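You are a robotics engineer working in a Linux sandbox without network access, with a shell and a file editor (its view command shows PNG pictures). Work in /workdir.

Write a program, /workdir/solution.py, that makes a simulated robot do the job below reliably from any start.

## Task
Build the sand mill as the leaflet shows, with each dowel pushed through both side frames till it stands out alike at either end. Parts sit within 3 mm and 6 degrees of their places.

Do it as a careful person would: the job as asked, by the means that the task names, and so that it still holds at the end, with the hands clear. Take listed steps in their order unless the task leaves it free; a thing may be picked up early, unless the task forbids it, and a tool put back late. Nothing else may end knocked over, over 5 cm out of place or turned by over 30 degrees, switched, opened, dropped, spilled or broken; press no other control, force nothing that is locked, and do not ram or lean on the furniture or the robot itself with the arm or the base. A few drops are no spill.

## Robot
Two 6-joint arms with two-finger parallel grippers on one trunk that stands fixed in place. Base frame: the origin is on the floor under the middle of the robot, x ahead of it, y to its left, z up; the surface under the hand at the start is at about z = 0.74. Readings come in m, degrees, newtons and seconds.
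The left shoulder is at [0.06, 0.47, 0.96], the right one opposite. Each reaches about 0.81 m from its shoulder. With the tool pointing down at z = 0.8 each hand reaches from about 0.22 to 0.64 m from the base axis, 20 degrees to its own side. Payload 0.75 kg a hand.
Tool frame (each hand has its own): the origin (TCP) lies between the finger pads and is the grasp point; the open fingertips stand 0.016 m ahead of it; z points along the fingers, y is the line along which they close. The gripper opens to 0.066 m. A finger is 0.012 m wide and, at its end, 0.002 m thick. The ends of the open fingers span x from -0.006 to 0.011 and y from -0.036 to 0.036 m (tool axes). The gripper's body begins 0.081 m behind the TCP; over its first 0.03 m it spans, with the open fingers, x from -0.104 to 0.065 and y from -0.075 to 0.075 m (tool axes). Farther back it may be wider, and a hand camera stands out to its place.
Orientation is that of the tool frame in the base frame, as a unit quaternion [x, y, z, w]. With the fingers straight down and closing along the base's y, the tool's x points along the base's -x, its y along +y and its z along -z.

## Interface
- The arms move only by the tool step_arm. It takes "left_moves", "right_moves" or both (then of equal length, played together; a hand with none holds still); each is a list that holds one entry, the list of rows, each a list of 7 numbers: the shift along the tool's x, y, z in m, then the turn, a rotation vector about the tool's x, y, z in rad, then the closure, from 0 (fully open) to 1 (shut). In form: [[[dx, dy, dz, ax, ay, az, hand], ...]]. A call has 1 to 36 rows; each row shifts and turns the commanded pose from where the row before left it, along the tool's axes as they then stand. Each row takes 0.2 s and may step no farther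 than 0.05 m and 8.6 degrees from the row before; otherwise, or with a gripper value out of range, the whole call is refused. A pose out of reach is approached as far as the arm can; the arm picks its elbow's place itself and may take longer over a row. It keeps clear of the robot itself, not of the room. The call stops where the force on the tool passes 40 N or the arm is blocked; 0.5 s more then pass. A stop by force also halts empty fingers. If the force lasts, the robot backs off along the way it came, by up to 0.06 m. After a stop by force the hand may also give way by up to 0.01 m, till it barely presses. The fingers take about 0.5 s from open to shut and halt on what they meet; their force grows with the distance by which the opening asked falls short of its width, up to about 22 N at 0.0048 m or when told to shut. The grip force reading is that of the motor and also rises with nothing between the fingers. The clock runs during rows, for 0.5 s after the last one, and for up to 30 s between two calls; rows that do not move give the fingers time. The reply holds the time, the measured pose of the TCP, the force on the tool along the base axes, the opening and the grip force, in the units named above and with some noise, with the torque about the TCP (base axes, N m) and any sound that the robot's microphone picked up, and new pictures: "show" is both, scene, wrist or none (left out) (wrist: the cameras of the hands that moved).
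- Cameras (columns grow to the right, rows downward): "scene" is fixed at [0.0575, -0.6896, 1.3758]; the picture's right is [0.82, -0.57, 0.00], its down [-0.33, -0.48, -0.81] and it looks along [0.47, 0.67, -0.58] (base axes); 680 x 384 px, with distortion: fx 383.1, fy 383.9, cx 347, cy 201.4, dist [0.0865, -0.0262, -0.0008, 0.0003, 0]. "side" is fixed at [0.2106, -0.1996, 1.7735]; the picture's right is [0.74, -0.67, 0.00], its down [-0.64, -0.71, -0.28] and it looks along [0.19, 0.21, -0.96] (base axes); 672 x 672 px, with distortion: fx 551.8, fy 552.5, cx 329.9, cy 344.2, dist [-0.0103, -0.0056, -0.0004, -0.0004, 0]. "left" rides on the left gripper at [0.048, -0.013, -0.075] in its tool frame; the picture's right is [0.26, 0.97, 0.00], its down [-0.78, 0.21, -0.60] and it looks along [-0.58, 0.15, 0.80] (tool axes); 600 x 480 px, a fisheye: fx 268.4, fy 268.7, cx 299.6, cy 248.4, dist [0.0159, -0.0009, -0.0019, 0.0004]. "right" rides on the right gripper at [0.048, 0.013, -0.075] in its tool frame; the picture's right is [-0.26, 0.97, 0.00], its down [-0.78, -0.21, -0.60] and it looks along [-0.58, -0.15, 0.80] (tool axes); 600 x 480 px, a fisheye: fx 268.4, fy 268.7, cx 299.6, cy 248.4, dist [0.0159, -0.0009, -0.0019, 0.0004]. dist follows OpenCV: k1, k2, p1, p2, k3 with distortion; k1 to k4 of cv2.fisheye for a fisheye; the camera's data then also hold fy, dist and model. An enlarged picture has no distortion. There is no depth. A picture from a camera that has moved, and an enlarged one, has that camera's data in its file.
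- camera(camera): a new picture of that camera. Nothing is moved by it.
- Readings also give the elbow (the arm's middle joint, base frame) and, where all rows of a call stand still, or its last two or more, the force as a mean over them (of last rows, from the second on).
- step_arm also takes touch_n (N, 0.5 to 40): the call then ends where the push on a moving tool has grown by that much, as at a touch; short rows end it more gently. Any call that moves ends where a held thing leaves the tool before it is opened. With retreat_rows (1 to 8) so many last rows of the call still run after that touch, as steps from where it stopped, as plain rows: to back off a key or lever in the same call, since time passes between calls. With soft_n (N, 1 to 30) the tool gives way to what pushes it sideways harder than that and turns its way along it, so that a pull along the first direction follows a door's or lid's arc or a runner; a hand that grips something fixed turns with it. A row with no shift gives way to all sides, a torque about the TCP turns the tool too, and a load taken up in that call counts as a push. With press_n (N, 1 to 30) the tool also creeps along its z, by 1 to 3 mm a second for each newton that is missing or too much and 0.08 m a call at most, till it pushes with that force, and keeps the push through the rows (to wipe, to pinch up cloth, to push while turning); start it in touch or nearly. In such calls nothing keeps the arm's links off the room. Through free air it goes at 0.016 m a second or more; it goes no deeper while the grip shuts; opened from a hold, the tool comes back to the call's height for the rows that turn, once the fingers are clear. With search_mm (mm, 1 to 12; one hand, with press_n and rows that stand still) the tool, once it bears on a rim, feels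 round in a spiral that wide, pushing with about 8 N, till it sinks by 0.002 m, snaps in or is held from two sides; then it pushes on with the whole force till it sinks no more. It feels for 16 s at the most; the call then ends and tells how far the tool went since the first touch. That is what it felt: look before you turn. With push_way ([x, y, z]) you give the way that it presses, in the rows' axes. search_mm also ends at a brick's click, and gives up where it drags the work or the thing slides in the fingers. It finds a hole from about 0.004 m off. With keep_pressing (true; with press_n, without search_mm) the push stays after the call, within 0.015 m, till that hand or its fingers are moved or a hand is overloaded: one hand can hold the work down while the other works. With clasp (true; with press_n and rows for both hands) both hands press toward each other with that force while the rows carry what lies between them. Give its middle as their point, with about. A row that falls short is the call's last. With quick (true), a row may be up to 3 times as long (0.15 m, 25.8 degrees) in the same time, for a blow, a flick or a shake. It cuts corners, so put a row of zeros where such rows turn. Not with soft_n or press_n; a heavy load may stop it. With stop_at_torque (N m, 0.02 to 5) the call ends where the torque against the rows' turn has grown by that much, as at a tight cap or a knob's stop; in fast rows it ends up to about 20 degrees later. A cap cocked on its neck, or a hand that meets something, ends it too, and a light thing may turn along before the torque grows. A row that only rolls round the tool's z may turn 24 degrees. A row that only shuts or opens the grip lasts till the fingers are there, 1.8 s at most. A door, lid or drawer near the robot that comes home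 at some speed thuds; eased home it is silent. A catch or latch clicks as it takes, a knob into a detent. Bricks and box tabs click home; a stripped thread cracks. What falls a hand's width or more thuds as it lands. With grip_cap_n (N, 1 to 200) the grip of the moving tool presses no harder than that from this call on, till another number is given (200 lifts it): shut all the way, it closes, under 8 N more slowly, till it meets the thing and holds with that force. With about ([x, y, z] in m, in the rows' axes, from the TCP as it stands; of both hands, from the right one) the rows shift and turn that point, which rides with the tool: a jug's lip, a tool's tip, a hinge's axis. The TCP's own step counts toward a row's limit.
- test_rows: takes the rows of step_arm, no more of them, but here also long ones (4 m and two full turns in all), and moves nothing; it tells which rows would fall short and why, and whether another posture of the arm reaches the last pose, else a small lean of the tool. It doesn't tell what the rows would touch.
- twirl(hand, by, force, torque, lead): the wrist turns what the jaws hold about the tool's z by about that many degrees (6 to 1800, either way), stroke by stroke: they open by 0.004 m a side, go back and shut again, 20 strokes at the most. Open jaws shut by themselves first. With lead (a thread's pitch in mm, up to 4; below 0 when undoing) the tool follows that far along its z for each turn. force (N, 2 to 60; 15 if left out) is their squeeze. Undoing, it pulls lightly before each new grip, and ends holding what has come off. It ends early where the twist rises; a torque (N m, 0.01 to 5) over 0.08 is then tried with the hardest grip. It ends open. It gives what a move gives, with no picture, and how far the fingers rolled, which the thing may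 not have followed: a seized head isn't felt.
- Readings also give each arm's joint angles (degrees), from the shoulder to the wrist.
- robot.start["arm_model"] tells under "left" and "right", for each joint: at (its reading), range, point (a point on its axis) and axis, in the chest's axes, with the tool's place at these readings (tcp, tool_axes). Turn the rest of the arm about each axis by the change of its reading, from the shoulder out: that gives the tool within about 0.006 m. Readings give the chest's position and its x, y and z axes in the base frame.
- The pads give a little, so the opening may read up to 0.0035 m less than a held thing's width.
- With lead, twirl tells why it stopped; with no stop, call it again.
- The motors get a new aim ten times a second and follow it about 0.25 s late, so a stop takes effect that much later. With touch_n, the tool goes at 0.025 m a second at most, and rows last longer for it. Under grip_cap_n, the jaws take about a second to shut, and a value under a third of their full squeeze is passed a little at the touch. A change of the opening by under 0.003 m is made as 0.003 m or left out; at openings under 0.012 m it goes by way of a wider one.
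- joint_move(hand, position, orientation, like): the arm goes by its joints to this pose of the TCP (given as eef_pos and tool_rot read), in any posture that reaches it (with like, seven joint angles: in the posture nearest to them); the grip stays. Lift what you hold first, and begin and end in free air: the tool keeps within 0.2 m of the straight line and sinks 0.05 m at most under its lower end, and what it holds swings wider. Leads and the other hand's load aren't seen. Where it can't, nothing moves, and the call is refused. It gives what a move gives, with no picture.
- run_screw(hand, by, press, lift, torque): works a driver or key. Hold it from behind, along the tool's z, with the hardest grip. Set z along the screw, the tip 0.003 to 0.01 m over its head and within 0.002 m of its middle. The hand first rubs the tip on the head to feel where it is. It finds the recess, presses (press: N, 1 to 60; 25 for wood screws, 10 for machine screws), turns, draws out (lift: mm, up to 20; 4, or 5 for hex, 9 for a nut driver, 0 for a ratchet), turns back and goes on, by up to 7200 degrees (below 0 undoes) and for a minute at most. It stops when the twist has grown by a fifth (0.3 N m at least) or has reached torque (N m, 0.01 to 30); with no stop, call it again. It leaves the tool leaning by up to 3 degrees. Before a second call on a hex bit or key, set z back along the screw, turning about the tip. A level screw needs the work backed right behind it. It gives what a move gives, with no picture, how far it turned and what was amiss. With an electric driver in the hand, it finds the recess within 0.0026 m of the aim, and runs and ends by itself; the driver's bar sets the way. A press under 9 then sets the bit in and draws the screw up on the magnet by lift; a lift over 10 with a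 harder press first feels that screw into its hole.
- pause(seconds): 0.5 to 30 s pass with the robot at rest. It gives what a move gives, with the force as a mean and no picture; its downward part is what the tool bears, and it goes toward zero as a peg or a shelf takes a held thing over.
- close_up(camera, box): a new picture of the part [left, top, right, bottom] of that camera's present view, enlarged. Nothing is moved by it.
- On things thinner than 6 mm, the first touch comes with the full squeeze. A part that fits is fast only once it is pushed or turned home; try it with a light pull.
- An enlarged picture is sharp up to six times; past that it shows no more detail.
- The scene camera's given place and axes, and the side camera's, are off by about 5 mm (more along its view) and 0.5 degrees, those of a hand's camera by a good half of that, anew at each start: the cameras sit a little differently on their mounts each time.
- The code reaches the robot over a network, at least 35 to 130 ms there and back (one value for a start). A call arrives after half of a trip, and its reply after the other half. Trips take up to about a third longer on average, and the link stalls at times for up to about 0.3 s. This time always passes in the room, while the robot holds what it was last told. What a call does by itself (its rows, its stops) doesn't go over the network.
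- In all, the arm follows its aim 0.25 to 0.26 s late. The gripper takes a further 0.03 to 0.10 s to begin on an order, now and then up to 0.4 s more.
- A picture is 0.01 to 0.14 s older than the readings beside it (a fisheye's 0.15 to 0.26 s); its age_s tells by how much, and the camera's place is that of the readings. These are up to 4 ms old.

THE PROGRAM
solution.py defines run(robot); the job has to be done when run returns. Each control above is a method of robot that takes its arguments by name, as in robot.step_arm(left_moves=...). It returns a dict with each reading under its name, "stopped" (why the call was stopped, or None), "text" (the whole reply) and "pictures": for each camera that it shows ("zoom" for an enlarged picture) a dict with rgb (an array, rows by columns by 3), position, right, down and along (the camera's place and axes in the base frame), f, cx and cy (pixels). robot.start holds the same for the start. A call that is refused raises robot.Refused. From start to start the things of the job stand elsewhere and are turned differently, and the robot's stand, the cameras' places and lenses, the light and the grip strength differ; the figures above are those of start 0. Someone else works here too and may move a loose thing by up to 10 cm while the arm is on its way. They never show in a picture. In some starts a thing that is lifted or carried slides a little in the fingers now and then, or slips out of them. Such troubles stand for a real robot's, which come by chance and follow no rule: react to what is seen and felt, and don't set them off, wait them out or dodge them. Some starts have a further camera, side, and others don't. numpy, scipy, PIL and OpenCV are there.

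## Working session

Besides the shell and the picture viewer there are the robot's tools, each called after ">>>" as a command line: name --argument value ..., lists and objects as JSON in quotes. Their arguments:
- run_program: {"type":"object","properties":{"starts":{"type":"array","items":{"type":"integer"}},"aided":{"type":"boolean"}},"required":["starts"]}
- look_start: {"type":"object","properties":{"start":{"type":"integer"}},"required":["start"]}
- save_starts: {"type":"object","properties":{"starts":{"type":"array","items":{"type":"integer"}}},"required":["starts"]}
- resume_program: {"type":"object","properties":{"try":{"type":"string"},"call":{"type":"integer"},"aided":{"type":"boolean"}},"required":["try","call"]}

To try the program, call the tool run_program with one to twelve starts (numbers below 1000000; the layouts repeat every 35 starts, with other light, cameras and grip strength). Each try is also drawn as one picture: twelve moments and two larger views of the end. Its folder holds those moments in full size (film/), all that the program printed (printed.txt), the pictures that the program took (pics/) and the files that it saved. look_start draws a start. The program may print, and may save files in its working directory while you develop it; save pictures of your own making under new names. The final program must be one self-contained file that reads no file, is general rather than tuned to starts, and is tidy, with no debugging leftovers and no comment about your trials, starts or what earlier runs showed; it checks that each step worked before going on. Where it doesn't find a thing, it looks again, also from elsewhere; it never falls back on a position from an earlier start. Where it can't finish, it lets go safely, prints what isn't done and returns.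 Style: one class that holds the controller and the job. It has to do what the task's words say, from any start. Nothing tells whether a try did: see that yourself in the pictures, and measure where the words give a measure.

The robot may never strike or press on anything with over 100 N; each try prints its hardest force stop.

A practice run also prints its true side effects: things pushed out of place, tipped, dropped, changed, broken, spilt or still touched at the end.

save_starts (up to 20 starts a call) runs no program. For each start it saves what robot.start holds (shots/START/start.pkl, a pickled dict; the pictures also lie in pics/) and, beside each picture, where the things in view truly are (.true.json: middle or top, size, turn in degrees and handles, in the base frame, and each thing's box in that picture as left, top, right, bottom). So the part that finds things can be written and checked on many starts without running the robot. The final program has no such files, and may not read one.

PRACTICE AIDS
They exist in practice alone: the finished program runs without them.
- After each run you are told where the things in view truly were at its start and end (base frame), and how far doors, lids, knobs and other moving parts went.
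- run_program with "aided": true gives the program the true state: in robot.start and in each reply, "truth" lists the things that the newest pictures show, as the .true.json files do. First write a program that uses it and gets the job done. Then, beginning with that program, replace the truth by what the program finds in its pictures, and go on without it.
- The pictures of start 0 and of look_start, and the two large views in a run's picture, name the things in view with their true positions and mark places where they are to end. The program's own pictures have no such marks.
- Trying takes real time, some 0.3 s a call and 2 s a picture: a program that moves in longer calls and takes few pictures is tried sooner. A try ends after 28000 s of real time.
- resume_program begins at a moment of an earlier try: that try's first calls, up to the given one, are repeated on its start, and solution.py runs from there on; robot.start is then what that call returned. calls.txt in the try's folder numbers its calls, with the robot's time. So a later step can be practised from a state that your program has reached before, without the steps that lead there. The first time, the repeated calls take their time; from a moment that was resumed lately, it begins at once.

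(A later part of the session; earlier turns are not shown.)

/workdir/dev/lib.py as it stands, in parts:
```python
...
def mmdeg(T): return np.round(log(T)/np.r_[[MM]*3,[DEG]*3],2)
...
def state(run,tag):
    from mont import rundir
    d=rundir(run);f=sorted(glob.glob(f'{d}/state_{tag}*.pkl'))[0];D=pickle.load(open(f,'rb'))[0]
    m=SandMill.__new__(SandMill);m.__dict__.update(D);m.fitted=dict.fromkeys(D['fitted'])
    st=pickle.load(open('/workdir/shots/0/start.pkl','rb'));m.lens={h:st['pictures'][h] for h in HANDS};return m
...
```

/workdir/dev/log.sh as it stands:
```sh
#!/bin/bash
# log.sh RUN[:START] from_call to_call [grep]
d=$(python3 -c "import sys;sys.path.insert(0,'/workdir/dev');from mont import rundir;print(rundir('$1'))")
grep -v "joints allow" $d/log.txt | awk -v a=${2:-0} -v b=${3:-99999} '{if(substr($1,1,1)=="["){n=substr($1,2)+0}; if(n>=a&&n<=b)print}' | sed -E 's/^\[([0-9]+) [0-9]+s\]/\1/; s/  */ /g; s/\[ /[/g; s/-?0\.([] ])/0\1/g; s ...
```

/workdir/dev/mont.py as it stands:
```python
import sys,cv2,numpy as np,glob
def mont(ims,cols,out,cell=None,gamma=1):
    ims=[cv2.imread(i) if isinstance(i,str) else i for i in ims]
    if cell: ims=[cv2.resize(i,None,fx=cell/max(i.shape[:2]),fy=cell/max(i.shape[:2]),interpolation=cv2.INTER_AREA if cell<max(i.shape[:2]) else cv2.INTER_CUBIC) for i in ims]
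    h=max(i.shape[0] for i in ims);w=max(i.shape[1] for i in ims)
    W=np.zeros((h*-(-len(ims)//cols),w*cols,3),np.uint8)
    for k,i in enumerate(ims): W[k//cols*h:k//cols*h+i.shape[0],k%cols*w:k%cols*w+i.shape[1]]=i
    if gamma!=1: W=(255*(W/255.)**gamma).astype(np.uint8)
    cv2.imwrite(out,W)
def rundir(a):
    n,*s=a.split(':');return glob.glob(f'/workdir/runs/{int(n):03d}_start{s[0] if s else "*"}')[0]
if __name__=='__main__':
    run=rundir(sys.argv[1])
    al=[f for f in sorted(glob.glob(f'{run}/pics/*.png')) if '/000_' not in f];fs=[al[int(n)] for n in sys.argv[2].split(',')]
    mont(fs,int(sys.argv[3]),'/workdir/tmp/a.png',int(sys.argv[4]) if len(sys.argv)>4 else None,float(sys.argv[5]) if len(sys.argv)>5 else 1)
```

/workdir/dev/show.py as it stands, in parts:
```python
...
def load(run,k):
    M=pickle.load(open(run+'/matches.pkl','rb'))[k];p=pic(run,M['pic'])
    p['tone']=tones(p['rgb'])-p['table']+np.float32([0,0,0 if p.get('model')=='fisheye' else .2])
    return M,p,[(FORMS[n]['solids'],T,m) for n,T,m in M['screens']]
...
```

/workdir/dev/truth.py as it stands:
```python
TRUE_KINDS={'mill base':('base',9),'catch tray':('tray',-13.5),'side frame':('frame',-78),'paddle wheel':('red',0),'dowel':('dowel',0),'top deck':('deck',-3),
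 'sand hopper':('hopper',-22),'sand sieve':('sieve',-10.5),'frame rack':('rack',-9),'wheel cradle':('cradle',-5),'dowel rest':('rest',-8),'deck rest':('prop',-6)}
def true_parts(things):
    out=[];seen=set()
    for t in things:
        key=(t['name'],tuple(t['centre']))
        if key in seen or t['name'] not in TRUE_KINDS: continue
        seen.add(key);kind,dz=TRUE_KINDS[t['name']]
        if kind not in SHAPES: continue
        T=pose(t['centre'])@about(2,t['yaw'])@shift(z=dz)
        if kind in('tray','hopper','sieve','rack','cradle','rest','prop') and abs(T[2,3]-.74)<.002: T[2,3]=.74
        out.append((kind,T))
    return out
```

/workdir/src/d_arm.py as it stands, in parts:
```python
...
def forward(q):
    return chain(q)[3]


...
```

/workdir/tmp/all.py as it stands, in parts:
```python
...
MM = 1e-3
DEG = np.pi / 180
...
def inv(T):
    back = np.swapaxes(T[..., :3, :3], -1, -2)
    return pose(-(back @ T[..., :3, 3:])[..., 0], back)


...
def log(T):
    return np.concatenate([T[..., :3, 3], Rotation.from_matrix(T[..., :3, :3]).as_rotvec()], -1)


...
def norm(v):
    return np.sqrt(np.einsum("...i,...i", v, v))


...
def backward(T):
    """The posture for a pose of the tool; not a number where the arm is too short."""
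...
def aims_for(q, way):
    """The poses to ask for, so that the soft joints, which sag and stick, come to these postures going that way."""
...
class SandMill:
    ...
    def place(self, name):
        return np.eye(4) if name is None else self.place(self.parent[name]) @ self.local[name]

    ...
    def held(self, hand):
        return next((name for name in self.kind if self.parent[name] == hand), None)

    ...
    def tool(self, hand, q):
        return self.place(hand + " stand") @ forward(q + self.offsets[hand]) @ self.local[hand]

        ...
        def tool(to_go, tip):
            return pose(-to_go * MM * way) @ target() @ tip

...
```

```bash
cd /workdir; W=140 dev/log.sh 039:41 340 412 | grep -v "feed r" | cut -c1-110 | grep -vE "base [01]\.[6-9]|frame . 0\.[789]./0\.[5-9]. n[0-9]+ s[0-3] " | head -70
```

```text
340 m293 p121 r yellow 0.73/0.28 n77 s1 [0 -0.1 0.2 -0.6 -0.2 -0.2]
341 m294 p122 r base 0.53/0.38 n55 s0 [0 -0.2 0 0 0 0.1]
341 line_up right 62 ['frame 1', 'frame 2']
341 creep left [0.58 -0.08 -0.57]
343 m298 p123 l frame 2 0.82/0.45 n71 s1 [-0.2 0.1 0 0 0.1 0 ]
343 m299 p123 l yellow: None
344 m300 p124 r frame 1 WIDE 0.72/0.40 n139 s2 [-0.4 1.4 -0.1 1.4 0 1.5]
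344 m302 p124 r yellow 0.86/0.78 n87 s1 [0 0.1 -0.1 0.6 0.2 0.2]
344 lined up 0.86 ((1.10), (59.51))
345 advance 19.5 -> 18.6 aside 1.6 [0.6, -0.6, 1.5]
346 advance 18.6 -> 19.8 aside 2.6 [2.9, 2.1, 0.1]
347 advance 19.8 -> 22.3 aside 0.7 [4.5, 5.9, -0.7]
347 creep left [0.34 -0.64 -0.16]
348 advance 17.0 -> 16.4 aside 0.2 [0.1, 1.8, 0.0]
349 advance 13.4 -> 12.8 aside 0.5 [0.4, 1.4, 1.3]
350 advance 9.8 -> 10.4 aside 0.2 [0.7, 1.5, 0.9]
351 advance 7.4 -> 7.2 aside 0.4 [0.1, 0.6, 2.3]
352 advance 0.0 -> -1.7 aside 0.7 [1.6, 0.1, 1.4]
354 m303 p125 l frame 1 0.88/0.55 n307 s18 [0.3 -0.6 0.2 -0.5 -0.4 -0.8]
354 m304 p125 l frame 2 0.92/0.37 n45 s1 [0.4 0.1 -0.1 0 0 0.1]
354 m305 p125 l yellow 0.64/0.44 n100 s1 [0.2 0.3 0 -0.1 -0.7 0.7]
355 m306 p126 lz frame 1 WIDE 0.93/0.89 n180 s1 [-0.4 -0.6 0 -1. 0.4 -0.9]
355 m307 p126 lz frame 2 0.86/0.36 n38 s4 [-0.3 0.1 -0.1 0.1 -0.1 0 ]
355 m308 p126 lz yellow 0.61/0.41 n118 s5 [-0.4 0.4 0 0.2 -0.1 -0.3]
356 m309 p127 r frame 1 WIDE 0.75/0.33 n137 s2 [1. 0.2 -0.4 0.9 2.3 0.7]
356 m311 p127 r yellow 0.73/0.46 n77 s1 [0 -0.1 0.1 0.1 0.1 -0.2]
357 m312 p128 rz frame 1 0.75/0.22 n32 s2 [-0.3 0.1 1.2 0.1 0.7 0.1]
357 m313 p128 rz frame 2 0.48/0.23 n21 s2 [0.2 0.1 0 0 0 0 ]
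357 m314 p128 rz yellow WIDE 0.74/0.53 n100 s0 [0.1 0 -0.7 -0.1 0.8 -0.3]
358 advance 10.1 -> 8.1 aside 1.9 [-1.2, -1.5, -0.1]
359 advance 0.0 -> 0.5 aside 1.0 [-0.1, 0.4, 1.2]
360 m315 p129 r frame 1 WIDE 0.80/0.70 n84 s8 [0.1 0.2 6.1 -1. 4.1 0.1]
360 m317 p129 r yellow 0.69/0.38 n78 s2 [-0.2 -0.3 0.2 -0.5 -0.1 -0.1]
364 backed 2.5 [-1.7 4.4 1.3]
365 m318 p130 r frame 1 WIDE 0.70/0.17 n93 s1 [0 -1. 0.1 1.9 0 -0.8]
365 m319 p130 r frame 2 WIDE 0.75/0.57 n255 s3 [-0.1 -0.4 0.3 3.3 0 -0.2]
365 m320 p130 r yellow 0.76/0.70 n88 s1 [-0.2 0.1 0.1 0.4 0.2 0 ]
365 creep left [0.28 0.75 -0.01]
369 backed 2.5 [-0.9 1.5 1.1]
369 HOLDER gap -0.75 tool [-1.6 -0.3 16.8 -0.1 -6.5 -173.2] lean [(-1.8), (-3.1)]
369 limit_grip left 4
370 -> left tcp [429.75 113.62 814.65] open 9.4 F [-1.9, -0.4, -0.2] grip 5.2
370 line_up left 81 ['frame 1', 'frame 2']
372 m321 p131 r frame 1 0.65/0.20 n102 s13 [-0.3 -0.2 2.2 0.5 -0.7 0.1]
372 m323 p131 r dowel 1 0.94/0.91 n44 s0 [-0.2 -0.3 0 0.4 0 -0.4]
373 m324 p132 rz frame 1 0.73/0.07 n35 s19 [-2.5 0.7 -1.7 0.5 0.8 -0.1]
373 m325 p132 rz frame 2: None
373 m326 p132 rz dowel 1: None
374 m327 p133 l frame 1 WIDE 0.90/0.85 n339 s22 [1.9 -0.7 -6.6 -2.4 -7.3 -0.5]
374 m328 p133 l frame 2 0.81/0.45 n57 s3 [-0.1 -0.3 1. -0.1 0.1 0.1]
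374 m329 p133 l dowel 1 0.87/0.50 n94 s0 [-0.1 0 0 0 0 0.2]
375 m330 p134 lz frame 1 0.87/0.64 n137 s4 [-0.3 0.2 -0.2 0.2 -0.1 0.1]
375 m331 p134 lz frame 2 0.84/0.45 n37 s5 [-0.3 0.3 -0.1 0.1 -0.1 0 ]
375 m332 p134 lz dowel 1 0.67/0.43 n46 s2 [-0.2 -0.1 0.2 0.1 0 0 ]
375 lined up 3.60 ((6.44), (82.01))
377 m333 p135 r frame 1 0.76/0.45 n111 s3 [0.2 -0.3 -0.2 -0.3 0 -0.1]
377 m335 p135 r dowel 1 0.94/0.93 n49 s3 [0.3 -0.6 0.8 0.1 0 -0.4]
378 m336 p136 rz frame 1 0.51/0.35 n68 s2 [0.2 0.2 0 0 0 0.1]
378 m337 p136 rz frame 2: None
378 m338 p136 rz dowel 1: None
379 m341 p137 l dowel 1 0.85/0.51 n95 s5 [-0.4 0.5 -0.4 -0.1 0 0.2]
380 m342 p138 lz frame 1 0.92/0.81 n125 s11 [-0.5 0.3 -0.3 0.1 -0.1 0.1]
380 m343 p138 lz frame 2 0.92/0.67 n35 s6 [-0.3 0.3 -0.2 0.1 -0.1 -0.1]
380 m344 p138 lz dowel 1 0.60/0.11 n50 s1 [-0.1 -0.1 0.1 0 0 -0.1]
380 lined up 1.81 ((2.68), (81.76))
382 m345 p139 r frame 1 0.80/0.43 n110 s3 [0 -0.3 0 -0.1 0 -0.2]
382 m347 p139 r dowel 1 0.94/0.92 n47 s1 [-0.4 -0.3 -0.2 -0.1 0 0.1]
383 m348 p140 rz frame 1 0.46/0.30 n67 s1 [0.1 0.1 0 0 0 0.1]
383 m349 p140 rz frame 2: None
383 m350 p140 rz dowel 1: None
```

```bash
cd /workdir; export OMP_NUM_THREADS=1 OPENBLAS_NUM_THREADS=1; cat src/d_arm.py | sed -n '1,72p;146,181p'; cat > tmp/fs.py <<'E'
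exec(open('/workdir/dev/lib.py').read())
np.set_printoptions(precision=1)
for s,n in((37,142),(39,560),(42,207),(42,278),(45,315),(36,709)):
    S=pickle.load(open(f'runs/039_start{s}/servo.pkl','rb'));r=[x for x in S if x['n']==n][0]
    a=r['aims'][-1];print(s,n,r['hand'],r['load'],r['by'],len(r['aims']),'q0',r['q0']/DEG,'aim',a/DEG,'got',r['q1']/DEG,'miss',mmdeg(inv(forward(a))@forward(r['q1'])),'min|q4|',np.abs(r['aims'][:,4]).min()/DEG,'max',np.abs(r['aims']).max(0)/DEG)
E
python3 tmp/fs.py; grep -h -A1 -B1 "TEXT" runs/039_start{37,39,42,45}/log.txt | grep TEXT | grep -v "left the tool" | cut -c1-260 | head
```

```text
# ---------------------------------------------------------------- the arms

HANDS = ("left", "right")
OTHER = {"left": "right", "right": "left"}
SIDE = {"left": 1, "right": -1}
JOINT_SIGNS = {"left": np.array([-1, 1, 1, -1, 1, -1]), "right": np.ones(6)}
# The range that is used: inside the stops, and clear of a straight elbow and a straight wrist.
JOINT_LOW = np.array([-170, -99, 22, -170, 15, -170]) * DEG
JOINT_HIGH = np.array([170, 66, 170, 170, 121, 170]) * DEG
UPPER_ARM, FOREARM, HAND = np.array([0.05955, 0, 0.3]), 0.3, 0.1997
FULL_OPENING = 66
PARKED = {hand: np.array([15 * SIDE[hand], -45, 115, 0, 75, 0]) * DEG for hand in HANDS}
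COMPLIANCE = np.array([0.2, 0.165, 0.143, 0.5, 0.5, 0.5]) * DEG


def chain(q):
    """Each joint's axes, the elbow, the wrist and the tool's pose, all seen from the shoulder."""
    turns = [spin(2, q[..., 0])]
    for joint, axis in enumerate((1, 1, 2, 1, 2), 1):
        turns.append(turns[-1] @ spin(axis, q[..., joint]))
    elbow = turns[1] @ UPPER_ARM
    wrist = elbow + FOREARM * turns[2][..., 2]
    return turns, elbow, wrist, pose(wrist + HAND * turns[5][..., 2], turns[5])


def forward(q):
    return chain(q)[3]


def jacobian(q):
    """How the tool moves, in its own axes, with each joint."""
    turns, elbow, wrist, T = chain(q)
    axes = np.array([turn[:, axis] for turn, axis in zip(turns, (2, 1, 1, 2, 1, 2))])
    levers = T[:3, 3] - np.array([0 * elbow, 0 * elbow, elbow, wrist, wrist, wrist])
    return np.c_[np.cross(axes, levers) @ T[:3, :3], axes @ T[:3, :3]].T


def backward(T):
    """The posture for a pose of the tool; not a number where the arm is too short."""
    wrist = T[..., :3, 3] - HAND * T[..., :3, 2]
    upper, kink = norm(UPPER_ARM), np.arctan2(UPPER_ARM[0], UPPER_ARM[2])
    cosine = (norm(wrist) ** 2 - upper ** 2 - FOREARM ** 2) / (2 * upper * FOREARM)
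    bend = np.arccos(np.where(np.abs(cosine) < 1, cosine, np.nan))
    waist = np.arctan2(wrist[..., 1], wrist[..., 0])
    shoulder = (np.arctan2(norm(wrist[..., :2]), wrist[..., 2]) - kink
                - np.arctan2(FOREARM * np.sin(bend), upper + FOREARM * np.cos(bend)))
    M = spin(1, -shoulder - bend - kink) @ spin(2, -waist) @ T[..., :3, :3]
    return np.stack([waist, shoulder, bend + kink, np.arctan2(M[..., 1, 2], M[..., 0, 2]),
                     np.arccos(np.clip(M[..., 2, 2], -1, 1)), np.arctan2(M[..., 2, 1], -M[..., 2, 0])], -1)


def strain(q):
    """A cost that grows toward the ends of the joints' range; infinite beyond them."""
    room = np.nan_to_num(np.minimum(q - JOINT_LOW, JOINT_HIGH - q), nan=-1)
    near = np.maximum(1 - room / (np.array([20, 12, 25, 25, 20, 25]) * DEG), 0)
    return np.where(room.min(-1) < 0, np.inf, (near ** 2).sum(-1))


def aims_for(q, way):
    """The poses to ask for, so that the soft joints, which sag and stick, come to these postures going that way."""
    turns, elbow, wrist, T = chain(q)
    weights = ((elbow / 2, 7.8, 2), ((elbow + wrist) / 2, 6.9, 4), (0.55 * wrist + 0.45 * T[..., :3, 3], 7.8, 6))
    torque = np.zeros(q.shape)
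    for joint, (axis, pivot) in enumerate(((1, 0), (1, elbow), (2, wrist), (1, wrist)), 1):
        for place, weight, joints in weights:
            if joint < joints:
                torque[..., joint] -= weight * np.cross(turns[joint][..., axis], place - pivot)[..., 2]
    friction = (np.abs(torque) * [0, 0.118, 0.11, 0, 0, 0] + [0.16, 0.03, 0.03, 0.13, 0.2, 0.12]) * DEG
    return forward(q - torque * COMPLIANCE + way * friction)

def hand_shapes(hand, tool, opening):
    return [*((FINGERS[s], tool @ shift(y=s * opening / 2)) for s in (1, -1)), (PALMS[hand], tool)]


def pace(path, speed=1.0):
    """The running length of a path of postures, in rows at that share of the full speed."""
    T = forward(path)
    steps = np.maximum(norm(np.diff(T[:, :3, 3], axis=0)) / 0.036, np.abs(np.diff(path, axis=0)).max(1) / (8 * DEG))
    steps = np.maximum(steps, norm(log(inv(T[:-1]) @ T[1:])[:, 3:]) / (7 * DEG))
    return np.r_[0, np.cumsum(steps)] / speed


def resample(path, lengths, at):
    return np.stack([np.interp(at, lengths, joint) for joint in path.T], -1)


def between(a, b, count):
    return a + np.linspace(0, 1, count)[:, None] * (b - a)


def straight(A, B, count):
    """Poses along the straight line from A to B."""
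    share = np.linspace(0, 1, count)[:, None]
    turn = Rotation.from_rotvec(share * log(inv(A) @ B)[3:]).as_matrix()
    return pose(A[:3, 3] + share * (B - A)[:3, 3], A[:3, :3] @ turn)


def pointing(azimuth, tilt, roll):
    """The tool leaning from straight down toward an azimuth; at roll 0 its camera is on the upper side."""
    return about(2, azimuth) @ about(1, -np.asarray(tilt)) @ about(0, 180) @ about(2, roll)


def backing(tool, line):
    """The vector along that line which leads back from the tool."""
    return line * -np.sign(tool[..., :3, 2] @ line)[..., None]
37 142 right None trim 5 q0 [ 30.1  51.7  63.9 -30.9  55.3  82.9] aim [ 28.9  54.2  61.1 -31.6  54.   82.4] got [ 29.2  54.2  61.3 -31.4  54.1  82.2] miss [ 4.8  0.5 -0.5  0.1  0.3 -0.5] min|q4| 53.95053956165851 max [29.8 54.2 62.8 31.6 54.9 82.8]
39 560 right dowel 3 go 16 q0 [31.5 58.3 46.9  1.1 73.9  4.9] aim [52.2 32.6 34.7  6.2 69.5 23.8] got [52.2 35.4 33.1  5.9 71.1 24.1] miss [ 8.6 -7.9 20.1  1.5  2.3  0.3] min|q4| 69.50068506519555 max [52.2 55.3 45.8  6.2 73.6 23.8]
42 207 left dowel 4 go 21 q0 [-70.5  60.1  40.   -8.7  48.3   2.8] aim [ -69.2   59.6   41.7  -14.4   24.3 -101.6] got [ -69.3   60.3   42.9  -14.5   24.2 -101.1] miss [-6.7 16.1  6.9 -1.6 -0.7  0.3] min|q4| 24.34462080165522 max [ 70.7  59.6  41.7  14.4  47.4 101.6]
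42 278 left yellow go 17 q0 [ -21.1   51.9   57.8  -29.2   55.1 -109. ] aim [-48.5  27.3  28.3   0.2 120.1 -69.9] got [-48.2  29.2  26.5  -0.5 121.4 -70.3] miss [-1.7 -2.2  7.5 -1.2  1.  -0.4] min|q4| 56.333958253830616 max [ 48.5  49.1  56.5  28.7 120.1 108.2]
45 315 left None go 23 q0 [-19.3 -28.2  42.3 -25.7  88.9  81.9] aim [ 15.2 -45.1 114.9   0.1  74.6  -0.1] got [ -6.3 -28.9  47.  -33.7  89.8  78.4] miss [ -94.7 -161.  -338.5   21.4  -63.5   93.7] min|q4| 74.59897665883452 max [163.5  45.1 114.9 152.2 120.9  71.3]
36 709 right None send 18 q0 [ 76.6  18.4  40.7 -39.  103.8  90.4] aim [118.4  29.9  75.9 -52.6  56.8 117.8] got [116.4  29.9  73.7 -51.3  59.5 116.2] miss [-23.6  -3.7   5.1   2.6  -1.3   1.9] min|q4| 56.76221902004878 max [118.4  29.9  75.9  52.6 102.5 117.8]
[935 1681s]   TEXT stopped in row 10 (right hand): the arm was blocked (hand on something outside); the commanded pose is now the measured one stops so far: 1 | stopped in row 10 (right hand): the arm was blocked (hand on something outside); the commanded pose
[937 1684s]   TEXT None stops so far: 1
[938 1690s]   TEXT None stops so far: 1
[939 1691s]   TEXT None stops so far: 1
[940 1694s]   TEXT None stops so far: 1
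[941 1696s]   TEXT None stops so far: 1
[943 1701s]   TEXT None stops so far: 1
[944 1706s]   TEXT None stops so far: 1
[946 1710s]   TEXT None stops so far: 1
[948 1714s]   TEXT None stops so far: 1
```

```bash
cd /workdir; export OMP_NUM_THREADS=1 OPENBLAS_NUM_THREADS=1; cat > tmp/fs.py <<'E'
exec(open('/workdir/dev/lib.py').read())
np.set_printoptions(precision=1)
def target(r):
    a=r['aims'][-1];way=np.clip((r['aims'][-2]-r['aims'][-3])/(.02*DEG),-1,1) if len(r['aims'])>2 else 0;q=a.copy()
    for _ in range(4): q=q+a-backward(aims_for(q,way))
    return q
rows=[]
for s in(36,37,39,40,41,42,44,45):
    S=pickle.load(open(f'runs/039_start{s}/servo.pkl','rb'));prev={}
    for r in S:
        if r['by']=='go' or(r['by']=='send' and len(r['aims'])>6):
            q=target(r);m=log(inv(forward(q))@forward(r['q1']));T=forward(q)
            rows.append((norm(m[:3])/MM,norm(m[3:])/DEG,s,r['n'],r['hand'][0],q/DEG,(r['q1']-q)/DEG,prev.get(r['hand']),np.min(r['aims'],0)/DEG,np.max(r['aims'],0)/DEG))
        prev[r['hand']]=r['n']
e=np.array([r[0] for r in rows]);print(len(e),np.nanpercentile(e,[50,90,97,99]))
for r in sorted(rows,key=lambda r:-np.nan_to_num(r[0]))[:22]: print('%.1f %.1f'%r[:2],*r[2:7],'min q2 %.0f q4 %.0f..%.0f'%(r[8][2],r[8][4],r[9][4]))
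E
python3 tmp/fs.py
```

```text
1644 [1.6 3.2 4.9 6.2]
387.6 115.3 45 315 l [ 15. -45. 115.   0.  75.   0.] [-21.3  16.1 -68.  -33.7  14.8  78.4] min q2 43 q4 75..121
64.4 6.4 37 1006 r [19.5 34.  77.4 36.3 45.8 20.4] [ 1.5 -4.9 -1.   2.8 -0.   3.1] min q2 77 q4 46..52
25.2 3.1 36 709 r [118.2  30.2  76.  -52.3  57.  117.7] [-1.8 -0.3 -2.3  1.   2.5 -1.4] min q2 41 q4 57..103
20.3 2.2 37 1038 r [26.2 42.7 52.5 15.3 63.4 12.6] [ 1.2 -0.4 -1.2  0.6 -0.2  0.1] min q2 52 q4 63..93
11.9 1.4 37 910 r [ 55.8  23.8  66.    5.6  64.7 111.8] [-1.3  0.4 -0.7  0.2  0.6  0.1] min q2 65 q4 63..65
11.8 1.1 42 278 l [-48.4  29.2  29.    0.1 119.9 -70. ] [ 0.2  0.  -2.5 -0.5  1.5 -0.3] min q2 28 q4 56..120
9.7 0.9 39 560 r [52.  34.8 35.7  6.1 69.9 23.6] [ 0.1  0.6 -2.6 -0.2  1.1  0.4] min q2 35 q4 70..74
7.5 0.6 40 408 r [47.  46.3 84.4 83.8 36.6 70.2] [ 0.1  0.6  0.3  0.5 -0.1 -0.5] min q2 82 q4 37..37
7.2 0.8 37 322 r [  26.1   23.1  102.3    2.4   52.9 -148.7] [ 0.1  0.4  0.7  0.4 -0.4 -0.2] min q2 57 q4 53..95
7.1 0.4 37 173 r [ 58.2  60.2  27.2   6.7  76.6 -17.5] [ 0.2  0.3  0.6  0.2 -0.6 -0. ] min q2 26 q4 76..78
7.0 0.6 37 262 l [-60.9  48.5  73.7 -78.7  39.9  -2.4] [ 0.  -0.7  0.1 -0.1  0.1 -0. ] min q2 73 q4 40..74
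6.5 0.6 44 332 r [ 46.4  48.7  49.7  35.9  52.  -58.6] [ 0.1  0.3  0.4 -0.3 -0.3  0.3] min q2 47 q4 52..88
6.4 0.7 37 970 r [60.  24.4 56.8 -1.8 95.1 59.1] [ 0.2 -0.3  1.5  0.1 -0.5  0.3] min q2 56 q4 75..95
6.3 0.7 41 46 r [58.6 25.5 55.2 -2.5 98.1 57.3] [-0.2 -0.2  1.4 -0.1 -0.5 -0.1] min q2 54 q4 76..98
6.2 0.7 37 249 r [30.4 23.6 55.9 31.1 32.5  9.7] [-0.1  0.  -0.8 -0.2  0.   0.3] min q2 55 q4 32..55
6.2 0.8 36 676 r [ 13.   38.5  98.1 -76.   44.6 -37.3] [ 0.6  0.2 -0.3 -0.3 -0.1  0.2] min q2 97 q4 45..50
6.2 0.3 40 1197 r [40.7 34.8 95.8 92.  46.5 92.6] [ 0.6 -0.2  0.4  0.5 -0.2 -0.3] min q2 95 q4 46..74
6.2 0.8 44 219 l [-51.1  52.7  42.    1.6  70.4  22.4] [-0.1  0.6 -0.1  0.4  0.3 -0.3] min q2 38 q4 70..73
6.0 0.8 45 1192 r [ 18.3  30.6  89.3   7.5  54.4 -31.6] [0.1 0.5 0.2 0.2 0.  0. ] min q2 88 q4 49..55
5.9 0.6 42 40 l [-42.9  32.   67.7   9.7  61.7  78.1] [ 0.1  0.3  0.5 -0.1 -0.1  0.1] min q2 63 q4 61..71
5.9 0.7 45 723 r [37.7 28.4 52.6 -1.6 79.5  9.1] [-0.1 -0.  -0.9 -0.1  0.2 -0.1] min q2 52 q4 39..80
5.9 0.4 41 510 l [-79.2  52.8  49.3  33.3  37.9 -25.9] [ 0.1  0.5  0.1 -0.3 -0.4 -0. ] min q2 48 q4 37..49
```

```bash
cd /workdir; for s in 36 37 39 40 41 44 45; do grep -h "SETBACK.*left the tool" runs/039_start$s/log.txt | sed -E "s/SETBACK.*row ([0-9]+) \((left|right) hand.*one',\)/row \1 \2/; s/'g', //g; s/'//g" | sed "s/^/$s /" | cut -c1-150; done; echo; W=130 dev/log.sh 039:39 596 628 | cut -c1-130
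```

```text
36 [106 224s] row 7 left [assemble, place_base, move, go, travel, follow, send, send]
37 [78 154s] row 8 left [assemble, seat, go, travel, follow, send, send]
39 [842 1370s] row 11 left [recover, empty_hands, put_aside, move, fetch, hand_over, go, travel, follow, send, send]
40 [702 975s] row 6 right [assemble, axle, push_home, feed, play, send, send]
41 [80 157s] row 8 left [assemble, place_base, move, fetch, pick, line, follow, send, send]
41 [488 749s] row 13 right [recover, empty_hands, put_aside, move, go, travel, follow, send, send]
44 [426 724s] row 9 right [assemble, axle, go, travel, follow, send, send]
45 [605 923s] row 4 right [assemble, axle, go, travel, follow, send, send]
45 [695 1090s] row 7 right [assemble, axle, fetch, pick, line, follow, send, send]
45 [1315 1942s] row 3 left [assemble, pin, enter, advance, line, follow, send, send]

596 trim right [0 0.6 -21.2 0.1 0.1 0.1] -> [0 0.9 -0.6 -0.1 0 0 ]
597 -> right tcp [363.99 -176.19 760.24] open 8.8 F [-0.6, -0.1, -0.1] grip 25.1
598 check_hold right 2 3
599 m542 p210 r dowel 3 0.90/0.84 n73 s0 [0.5 -0.4 0 0.8 0 -0.6]
599 hand_over right
602 check_hold right
603 m543 p211 r dowel 3 0.93/0.87 n73 s0 [-0.1 0 -0.2 -0.3 0 0.1]
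603 grip left dowel 3 0
604 creep right [0.81 0.49 0.26]
606 m544 p212 l dowel 3 0.88/0.67 n88 s2 [-0.2 -0.8 0.5 0.2 0 0 ]
607 m545 p213 lz dowel 3 0.87/0.56 n90 s13 [-0.5 0.2 -0.3 -0.2 0 0.2]
610 m546 p214 l dowel 3 0.91/0.79 n89 s0 [-0.1 -0.1 0 0 0 0.1]
611 trim left [0.2 -0.6 -19.8 0.1 0 0 ] -> [0.2 0.8 -0.1 0.2 0.1 0.2]
611 creep right [-0.47 -0.6 -0.57]
612 -> left tcp [368.22 197.21 935.35] open 8.4 F [-0.1, -1.1, -0.7] grip 24.6
614 check_hold left 2 4
615 m547 p215 l dowel 3 0.95/0.93 n97 s0 [-0.2 0.1 -0.2 0.1 0 0.3]
615 fetch red
615 pick right red 0
615 grip right red 0
619 creep left [0.11 -0.16 -0.7 ]
621 m548 p216 r red 0.71/0.37 n123 s10 [-1.5 -0.7 0.1 0.4 -0.4 -1.2]
622 m549 p217 rz red WIDE 0.55/0.21 n187 s14 [0.3 -0.2 -0.1 -0.4 -0.3 -2.2]
625 m550 p218 r red 0.62/0.42 n120 s1 [-0.1 -0.1 0.3 0 0.1 -0.1]
626 trim right [0.2 0.2 -19.5 0 0 0 ] -> [-0.6 -0.3 0.3 -0.1 0 -0.2]
627 SAVED 627_axle
627 SETBACK ('the fingers missed the red', 'red') ['assemble', 'g', 'g', 'axle', 'g', 'fetch', 'g', 'pick', 'g', 'grip']
627 recover False
628 limit_grip left 200
628 -> left tcp [368.52 197.45 936.11] open 8.4 F [0.5, -0.4, 0.2] grip 25.8
628 limit_grip right 200
628 -> right tcp [678.38 -164.51 788.89] open 41.6 F [1.9, 1.8, -0.9] grip 25.1
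628 withdraw left
628 withdraw right
```

```bash
cd /workdir; python3 dev/show.py 039:39 548w,549w,550w 3 560; W=130 dev/log.sh 039:39 480 498 | grep -E "red|SETB" | cut -c1-110; W=130 dev/log.sh 039:39 705 715 | grep -E "red|open" | cut -c1-110
```

```text
490 fetch red
490 pick right red 0
490 grip right red 0
494 m474 p175 r red: False 0.00/0.01 n84 s0 [0.2 0.2 -0.1 0 0 0 ]
494 SETBACK ("the red isn't where it was", 'red') ['assemble', 'g', 'g', 'axle', 'g', 'fetch', 'g', 'pick', 'g
495 find red
707 m591 p244 r red 0.67/0.39 n128 s17 [-0.2 -0.3 1. -0.4 -1.6 -1.1]
708 m592 p245 rz red 0.52/0.18 n182 s18 [-0.1 -0.3 -0.5 -0.8 -0.6 -0.6]
711 m593 p246 r red 0.64/0.40 n131 s1 [0.3 -0.2 0 -0.1 -0.1 0 ]
713 SETBACK ('the fingers missed the red', 'red') ['assemble', 'g', 'g', 'axle', 'g', 'fetch', 'g', 'pick', 'g
714 -> left tcp [511.24 39.93 885.72] open 8.4 F [-0.3, -0.2, -0.1] grip 25.2
714 -> right tcp [680 -168.08 791.09] open 41.2 F [2.6, 2.7, 0.4] grip 24.8
```

View /workdir/tmp/a.png

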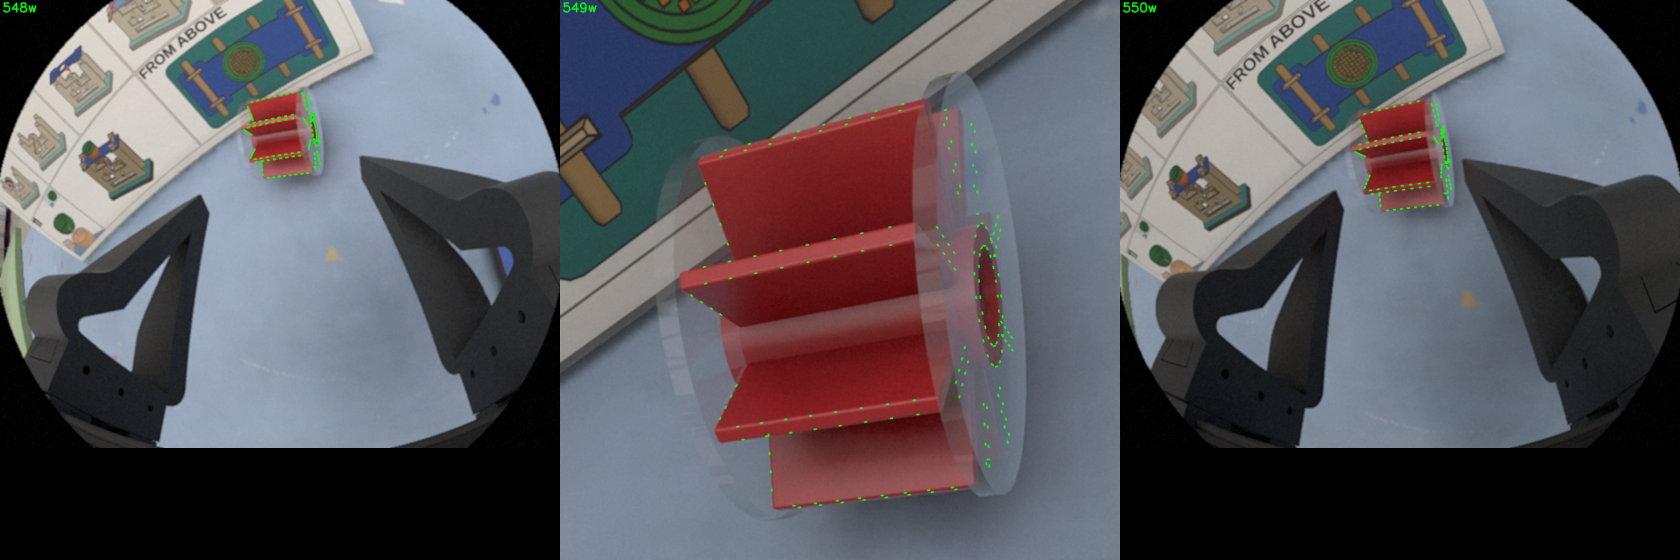

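```bash
cd /workdir; export OMP_NUM_THREADS=1 OPENBLAS_NUM_THREADS=1; cat > tmp/fs.py <<'E'
exec(open('/workdir/dev/lib.py').read())
np.set_printoptions(precision=0)
import re
for s,n in((36,106),(37,78),(39,842),(41,80),(41,488),(44,426),(45,605),(45,695),(45,1315),(40,702)):
    a=state(f'039:{s}',f'{n}_');h='left' if re.search(rf'\[{n} .*SETBACK.*left hand',open(f'runs/039_start{s}/log.txt').read()) else 'right'
    name=a.held(h);fs=sorted(int(f.split('state_')[1].split('_')[0]) for f in glob.glob(f'runs/039_start{s}/state_*_recover.pkl'));k=[f for f in fs if f>n]
    S=pickle.load(open(f'runs/039_start{s}/servo.pkl','rb'));last=[r for r in S if r['n']<n and r['hand']==h][-1]
    print(s,n,h,name,'at',a.place(name)[:3,3]/MM,'axis y',a.place(name)[:3,1]*100,'from',a.tool(h,last['q1'])[:3,3]/MM,'open %.1f'%a.opening[h],end=' ')
    if k: b=state(f'039:{s}',f'{k[0]}_recover');print('->',b.place(name)[:3,3]/MM,b.place(name)[:3,1]*100)
    else: print()
E
python3 tmp/fs.py; cat src/f_sight2.py | sed -n '60,163p'
```

```text
36 106 left base at [467.  59. 793.] axis y [ 32. -95.  -1.] from [534.  84. 788.] open 0.0 -> [521.  53. 758.] [ 37. -93.  -0.]
37 78 left tray at [380. 165. 823.] axis y [13. 99. -3.] from [306. 287. 800.] open 0.0 -> [361. 206. 764.] [-12. -99.   2.]
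39 842 left dowel 3 at [368.  98. 849.] axis y [-87. -49.  -4.] from [584. 156. 921.] open 0.0 -> [545.  70. 741.] [-25.  97.  -7.]
41 80 left base at [504.  82. 791.] axis y [96. 29.  0.] from [466.  76. 767.] open 0.0 -> [502.  82. 759.] [95. 30.  0.]
41 488 right yellow at [ 347. -355.  832.] axis y [-99.  12.   1.] from [ 282.  -89. 1106.] open 0.0 -> [ 346. -355.  740.] [-99.  11.   1.]
44 426 right yellow at [ 496. -334.  867.] axis y [-59.  81.  -2.] from [ 473. -444.  829.] open 0.0 -> [ 540. -449.  759.] [ -4.   3. 100.]
45 605 right red at [ 305. -214.  859.] axis y [  1. 100.  -1.] from [ 300. -223.  832.] open 0.0 -> [ 256. -225.  769.] [ -0. 100.  -0.]
45 695 right red at [ 256. -228.  797.] axis y [ -1. 100.   1.] from [ 263. -226.  802.] open 0.0 -> [ 312. -219.  769.] [  4. 100.  -2.]
45 1315 left dowel 3 at [242. -22. 911.] axis y [ 10. -99.  -0.] from [234.  22. 913.] open 0.0 -> [322.  -2. 748.] [-100.   -0.   -1.]
40 702 right dowel 2 at [453. 118. 849.] axis y [ -2. 100.   1.] from [457.  83. 848.] open 5.9 -> [471. 138. 855.] [-17.  98.   2.]
        """Takes what seek has found into the filter."""
        name, tilt = self.missing(kind)[0], 0.15 + 3 * (loose or kind in VARIANTS)
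        T = T if kind in LOADS else checks[0][1]
        doubt = self.upright(T, (40, 40, 2.5 * tilt), (tilt, tilt, 20)) + spread(0, (0, 10 * (kind in WHEELS), 0))
        self.add(name, None, T, doubt, kind)
        for (part, _), (evidence, place, fits) in zip(LOADS.get(kind, [(kind, None)]), checks):
            member = name
            if kind in LOADS:
                if evidence < 1 or not self.missing(part):
                    continue
                member = self.missing(part)[0]
                self.add(member, name, inv(T) @ place, spread((0.7, 1.5, 0.5), 0.6), part)
            order = np.argsort([-support(found) for found in fits])
            for k, view in enumerate(self.revisit([views[k] for k in order])):
                if k:
                    self.match(view, member)
                else:
                    self.absorb(member, view["hand"] + " camera", fits[order[0]])
            self.attach(member, None)
            say('FOUND',member,mmdeg(self.place(member)),round(evidence,1))

    def missing(self, *kinds):
        return [name for kind in kinds for name in NAMES.get(kind, [kind]) if name not in self.kind]

    def overview(self, hand, x, y, tilt, distance):
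        tool = shift(x, y * SIDE[hand], TABLE_TOP / MM) @ pointing(0, tilt, 180) @ shift(z=-distance)
        self.step_aside(OTHER[hand])
        self.go(hand, self.joints(hand, tool))

    def survey(self):
        """Looks over the table, and again from other places while something is missing.
        The base comes first: its pictures tell how the cameras really point."""
        views, loose = [], bool(self.kind)
        self.empty_hands()
        for attempt in range(3):
            for hand in HANDS:
                for x, y, tilt, distance in OVERVIEWS:
                    if attempt:
                        self.watch(hand, np.array([x * MM, y * MM * SIDE[hand], TABLE_TOP]), [])
                    else:
                        self.overview(hand, x, y, tilt, distance)
                    views.append(self.snap(hand))
            if self.missing("base"):
                (evidence, *found), view = max(((self.seek([view], "base"), view) for view in views), key=lambda v: v[0][0])
                if evidence < EVIDENCE:
                    continue
                self.adopt([view], "base", *found)
            for view in self.revisit(sorted(views, key=lambda view: norm((view["eye"] - self.place("base"))[:3, 3]))):
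                self.match(view, "base")
            bare = sum(bare_table(view, view["eye"]) for view in self.revisit(views))
            self.table = ConvexHull(GROUND[bare > 0][:, :2]).equations
            say('TABLE',GROUND[bare>0].min(0),GROUND[bare>0].max(0))
            for kind in RESTING:
                while self.missing(kind):
                    evidence, *found = self.seek(views[-16:], kind, loose)
                    if evidence < EVIDENCE:
                        break
                    self.adopt(views[-16:], kind, *found, loose)
            if not self.missing("leaflet", *HOLDS):
                break
            loose = True
        if self.missing(*HOLDS):
            raise Failure(f"the {self.missing(*HOLDS)[0]} can't be found")
        self.unknown = 0

    def find(self, name):
        """Looks for a part that isn't where it was thought to be: around that place first, then everywhere."""
        kind, last, views = name.split()[0], self.place(name), []
        if name not in self.fitted:
            self.kind.pop(name, None)
        focus = np.r_[last[:2, 3], TABLE_TOP]
        free = sorted((hand for hand in HANDS if not self.held(hand)), key=lambda hand: -SIDE[hand] * focus[1])
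        for hand in (free * 2)[:1] * 2 + free * 2:
            if not self.watch(hand, focus, []):
                continue
            views.append(self.snap(hand))
            evidence, *found = self.seek(views, kind, True) if len(views) % 2 == 0 else (0,)
            if evidence > 2 * EVIDENCE:
                self.fitted.pop(name, None)
                self.kind.pop(name, None)
                self.adopt(views, kind, *found, True)
                break
        if name not in self.kind:
            self.survey()
        if name == "base":
            self.orient_base(last)

    def orient_base(self, like):
        if (inv(like) @ self.place("base"))[0, 0] < 0:
            self.turn_round("base")

    def review(self):
        """Sees from above whether the base and the parts that stand about are still where they were."""
        names = ["base", *self.standing()]
        seen = []
        for hand in HANDS:
            self.overview(hand, *OVERVIEWS[0])
            seen.append(self.look(hand, *names))
        for name, results in zip(names, zip(*seen)):
            if False in results and True not in results:
                self.find(name)

    def standing(self):
        return [name for name in ("tray", "hopper", "sieve", *WHEELS) if name in self.kind and self.parent[name] is None]
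```

```bash
cd /workdir; W=130 dev/log.sh 039:36 656 678 | cut -c1-130 | grep -v "^[0-9]* m"; echo; W=120 dev/log.sh 039:37 690 755 | grep -vE "feed r|creep|m[0-9]+ p[0-9]+ [lr]z? (base|frame|dowel).* 0\.[6-9]./0\.[4-9]" | sed 's/[()]//g' | cut -c1-125 | head -50
```

```text
656 FED [-0.4 -71.7 0.2 0.2 0.6 -0.6] [8.5 -1.9 1. ] lean 0.9 [(3.9), (0.9)] base [370.9 50.6 14.2]
656 SAVED 656_axle
656 SETBACK ("the dowel 3 doesn't go through",) ['assemble', 'g', 'g', 'axle', 'feed']
656 recover False
657 limit_grip left 200
657 -> left tcp [354.81 43.04 884.96] open 39.2 F [-1.4, 1.6, -1.7] grip 24.7
657 limit_grip right 200
661 -> right tcp [368.99 -49.96 854.31] open 8.9 F [0.8, 0.4, 0.7] grip 25.3
661 withdraw right
662 withdraw left
663 empty_hands
663 put_aside red left
663 fetch red
663 creep right [1.58 -1.01 1.47]
665 creep right [0.56 -0.37 0.43]
666 check_hold left
669 let_go left
673 put_aside dowel 3
673 fetch dowel 3
673 lay_down right
674 creep left [1.45 -0.99 -1.43]
677 TEXT stopped in row 9 (right hand): the force on the tool passed its limit at 43 N (the readings are from after the stop); the
677 SAVED 677_recover
677 SETBACK ('the arm stopped in row 9 (right hand): the force on the tool passed its limit at 43 N (the readings are from after t
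677 recover False
678 limit_grip left 200
678 -> left tcp [317.69 201.22 857.91] open 54.4 F [0.9, -0.5, 0.3] grip 0.0
678 limit_grip right 200
678 -> right tcp [597.28 -483.14 806.99] open 8.9 F [-1.4, -0.1, 3.6] grip 24.6
678 withdraw right
678 withdraw left
678 empty_hands
678 put_aside dowel 3
678 fetch dowel 3
678 hand_over right
678 lay_down right

691 m528 p229 l base 0.54/0.39 n79 s2 [-0.3 0.5 -0.1 0 0 0.4]
691 m529 p229 l frame 1 0.65/0.37 n182 s4 [0.4 -0.5 0 0 0.1 -0.3]
692 FED [-2.3 -23. 0.4 1.4 -0.1 9.9] None lean -3.3 [0.7, -3.3] base [441.2 75.6 -11.5]
697 m536 p231 l base 0.56/0.40 n68 s2 [0.3 0.4 0.1 0 0 0.4]
698 m540 p232 r base: None
698 m543 p232 r dowel 4: None
698 FED [-3.8 -17.5 -0.5 1. 0.1 8.4] None lean -3.3 [0.7, -3.3] base [441.5 75.9 -11.1]
702 m544 p233 l base 0.52/0.38 n72 s7 [0.5 1.3 0 0 0 0.7]
703 m548 p234 r base: None
703 m551 p234 r dowel 4: None
703 FED [-3.4 -14.1 1.2 1. -0.1 6.8] None lean -3.4 [0.5, -3.4] base [442.2 76.9 -10.4]
703 STATUS frame 1 [-0.5 25.2 -0.4] lean -0.5 frame 2 [4.3 -29.7 10.8] lean 3.4 yellow [25.9 3. 66.4] tray [0.3 -0.6 -11
704 TRUTH frame [5. -33. 89.] t5 frame [0 25. 78.] t0 wheel [27. 2. 60] dowel [30 -48. 66.]
704 let_go right base 25
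706 limit_grip right 200
707 -> right tcp [459.74 -7.71 852.99] open 24.8 F [0.0, 0.2, 0.0] grip 0.0
707 nudge dowel 4 ['right']
711 m552 p236 l base 0.55/0.40 n68 s0 [-0.1 0.2 0 0 0 0.1]
711 m555 p236 l dowel 4 0.61/0.18 n48 s9 [0.3 -5.5 -0.5 -1.9 0 -1.8]
712 m556 p237 lz base: None
712 m558 p237 lz dowel 4 0.51/0.07 n61 s7 [-1.8 -1.3 -0.5 -1.2 -0.4 5.2]
713 m559 p238 r base 0.59/0.20 n36 s1 [-0.1 0.1 -0.2 0 -0.1 0.1]
713 m562 p238 r dowel 4 0.56/0.08 n59 s25 [1.3 -1. 0.6 -0.6 -0.4 2.1]
715 trim right [-2.8 -1.2 -2.3 0.1 -0.6 -0.2] -> [-0.8 -0.3 0.2 0.1 -0.2 0 ]
715 nudge left 21.01 [-3. -0.3 -3.2 0.1 -0.2 0 ] lean [0.2, -4.3] [-1.6, -1.0, -0.7]
717 m563 p239 l base 0.47/0.31 n81 s10 [0.2 1.1 0 0.1 0 0.5]
718 nudge left 16.67 [-2.9 -4.9 3.4 -2.3 1.2 2.5] lean [0.1, 0.9] [-2.9, -3.5, 2.0]
721 nudge left 14.53 [0.3 -4.5 5.5 -1.7 0.1 2.3] lean [0.0, -0.3] [-2.6, -1.4, 1.3]
723 m582 p243 l dowel 4 WIDE 0.56/0.23 n18 s4 [-1.6 -3.3 1.7 -0.6 0 -1.2]
724 m583 p244 r base 0.57/0.14 n25 s4 [-0.1 0.1 0 -0.1 -0.1 0.3]
724 nudge left 10.87 [0.3 -4.5 3.8 -2. 0.1 2.1] lean [-0.1, -1.6] [-3.7, -3.3, 2.4]
726 m590 p245 l dowel 4 0.34/0.08 n18 s13 [-0.6 2.1 1.1 -0.7 0 -0.8]
727 m591 p246 r base 0.62/0.35 n18 s4 [0 0.7 0 0 -0.1 0.2]
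727 m592 p246 r frame 1 0.76/0.38 n163 s1 [-0.2 -0.1 -0.3 0 0 0.2]
727 m594 p246 r dowel 4 0.42/0.06 n31 s19 [0.5 -1.2 0.2 -0.9 0 1.7]
727 nudge left 3.11 [-2.5 -5.7 -0.5 -2.7 0.2 2.8] lean [-0.2, -3.8] [-3.0, -3.6, 2.5]
729 m598 p247 l dowel 4: False 0.01/0.04 n16 s0 [0 0.4 0.1 0 0 0 ]
730 m599 p248 r base 0.48/0.26 n20 s11 [-0.2 1.4 0.2 0 -0.1 0.3]
730 m600 p248 r frame 1 0.79/0.24 n166 s2 [-0.2 -0.2 -0.4 0 0 0.2]
730 m602 p248 r dowel 4 WIDE 0.55/0.06 n30 s6 [-0.8 0 1.9 -4.1 0 1.8]
730 nudge left 1.93 [-2.8 -6.6 -0.2 -3.2 0.2 3.5] lean [-0.3, -7.0] [-4.6, -4.4, 1.7]
732 m606 p249 l dowel 4: None
733 m607 p250 r base 0.38/0.16 n33 s5 [0.3 0.6 -0.1 0 -0.2 0.3]
733 m608 p250 r frame 1 0.82/0.13 n167 s4 [-0.3 -0.1 -0.5 0 0 0.2]
733 m610 p250 r dowel 4: False 0.12/0.04 n35 s11 [0.3 0.1 1.2 -0.1 0 1. ]
733 nudge left 0.30 [-2.3 -7.9 -0.3 -3.6 0.1 3.4] lean [-0.5, -9.4] [-5.5, -4.8, 2.2]
736 settle
736 examine frame 1 frame 2 dowel 4
737 m613 p251 l frame 2: False 0.17/0.10 n285 s3 [-0.4 0.2 -0.2 0 -0.1 0 ]
737 m614 p251 l dowel 4: False 0.22/0.06 n49 s9 [3.7 0.6 -2.2 -1.1 0 -2.6]
```

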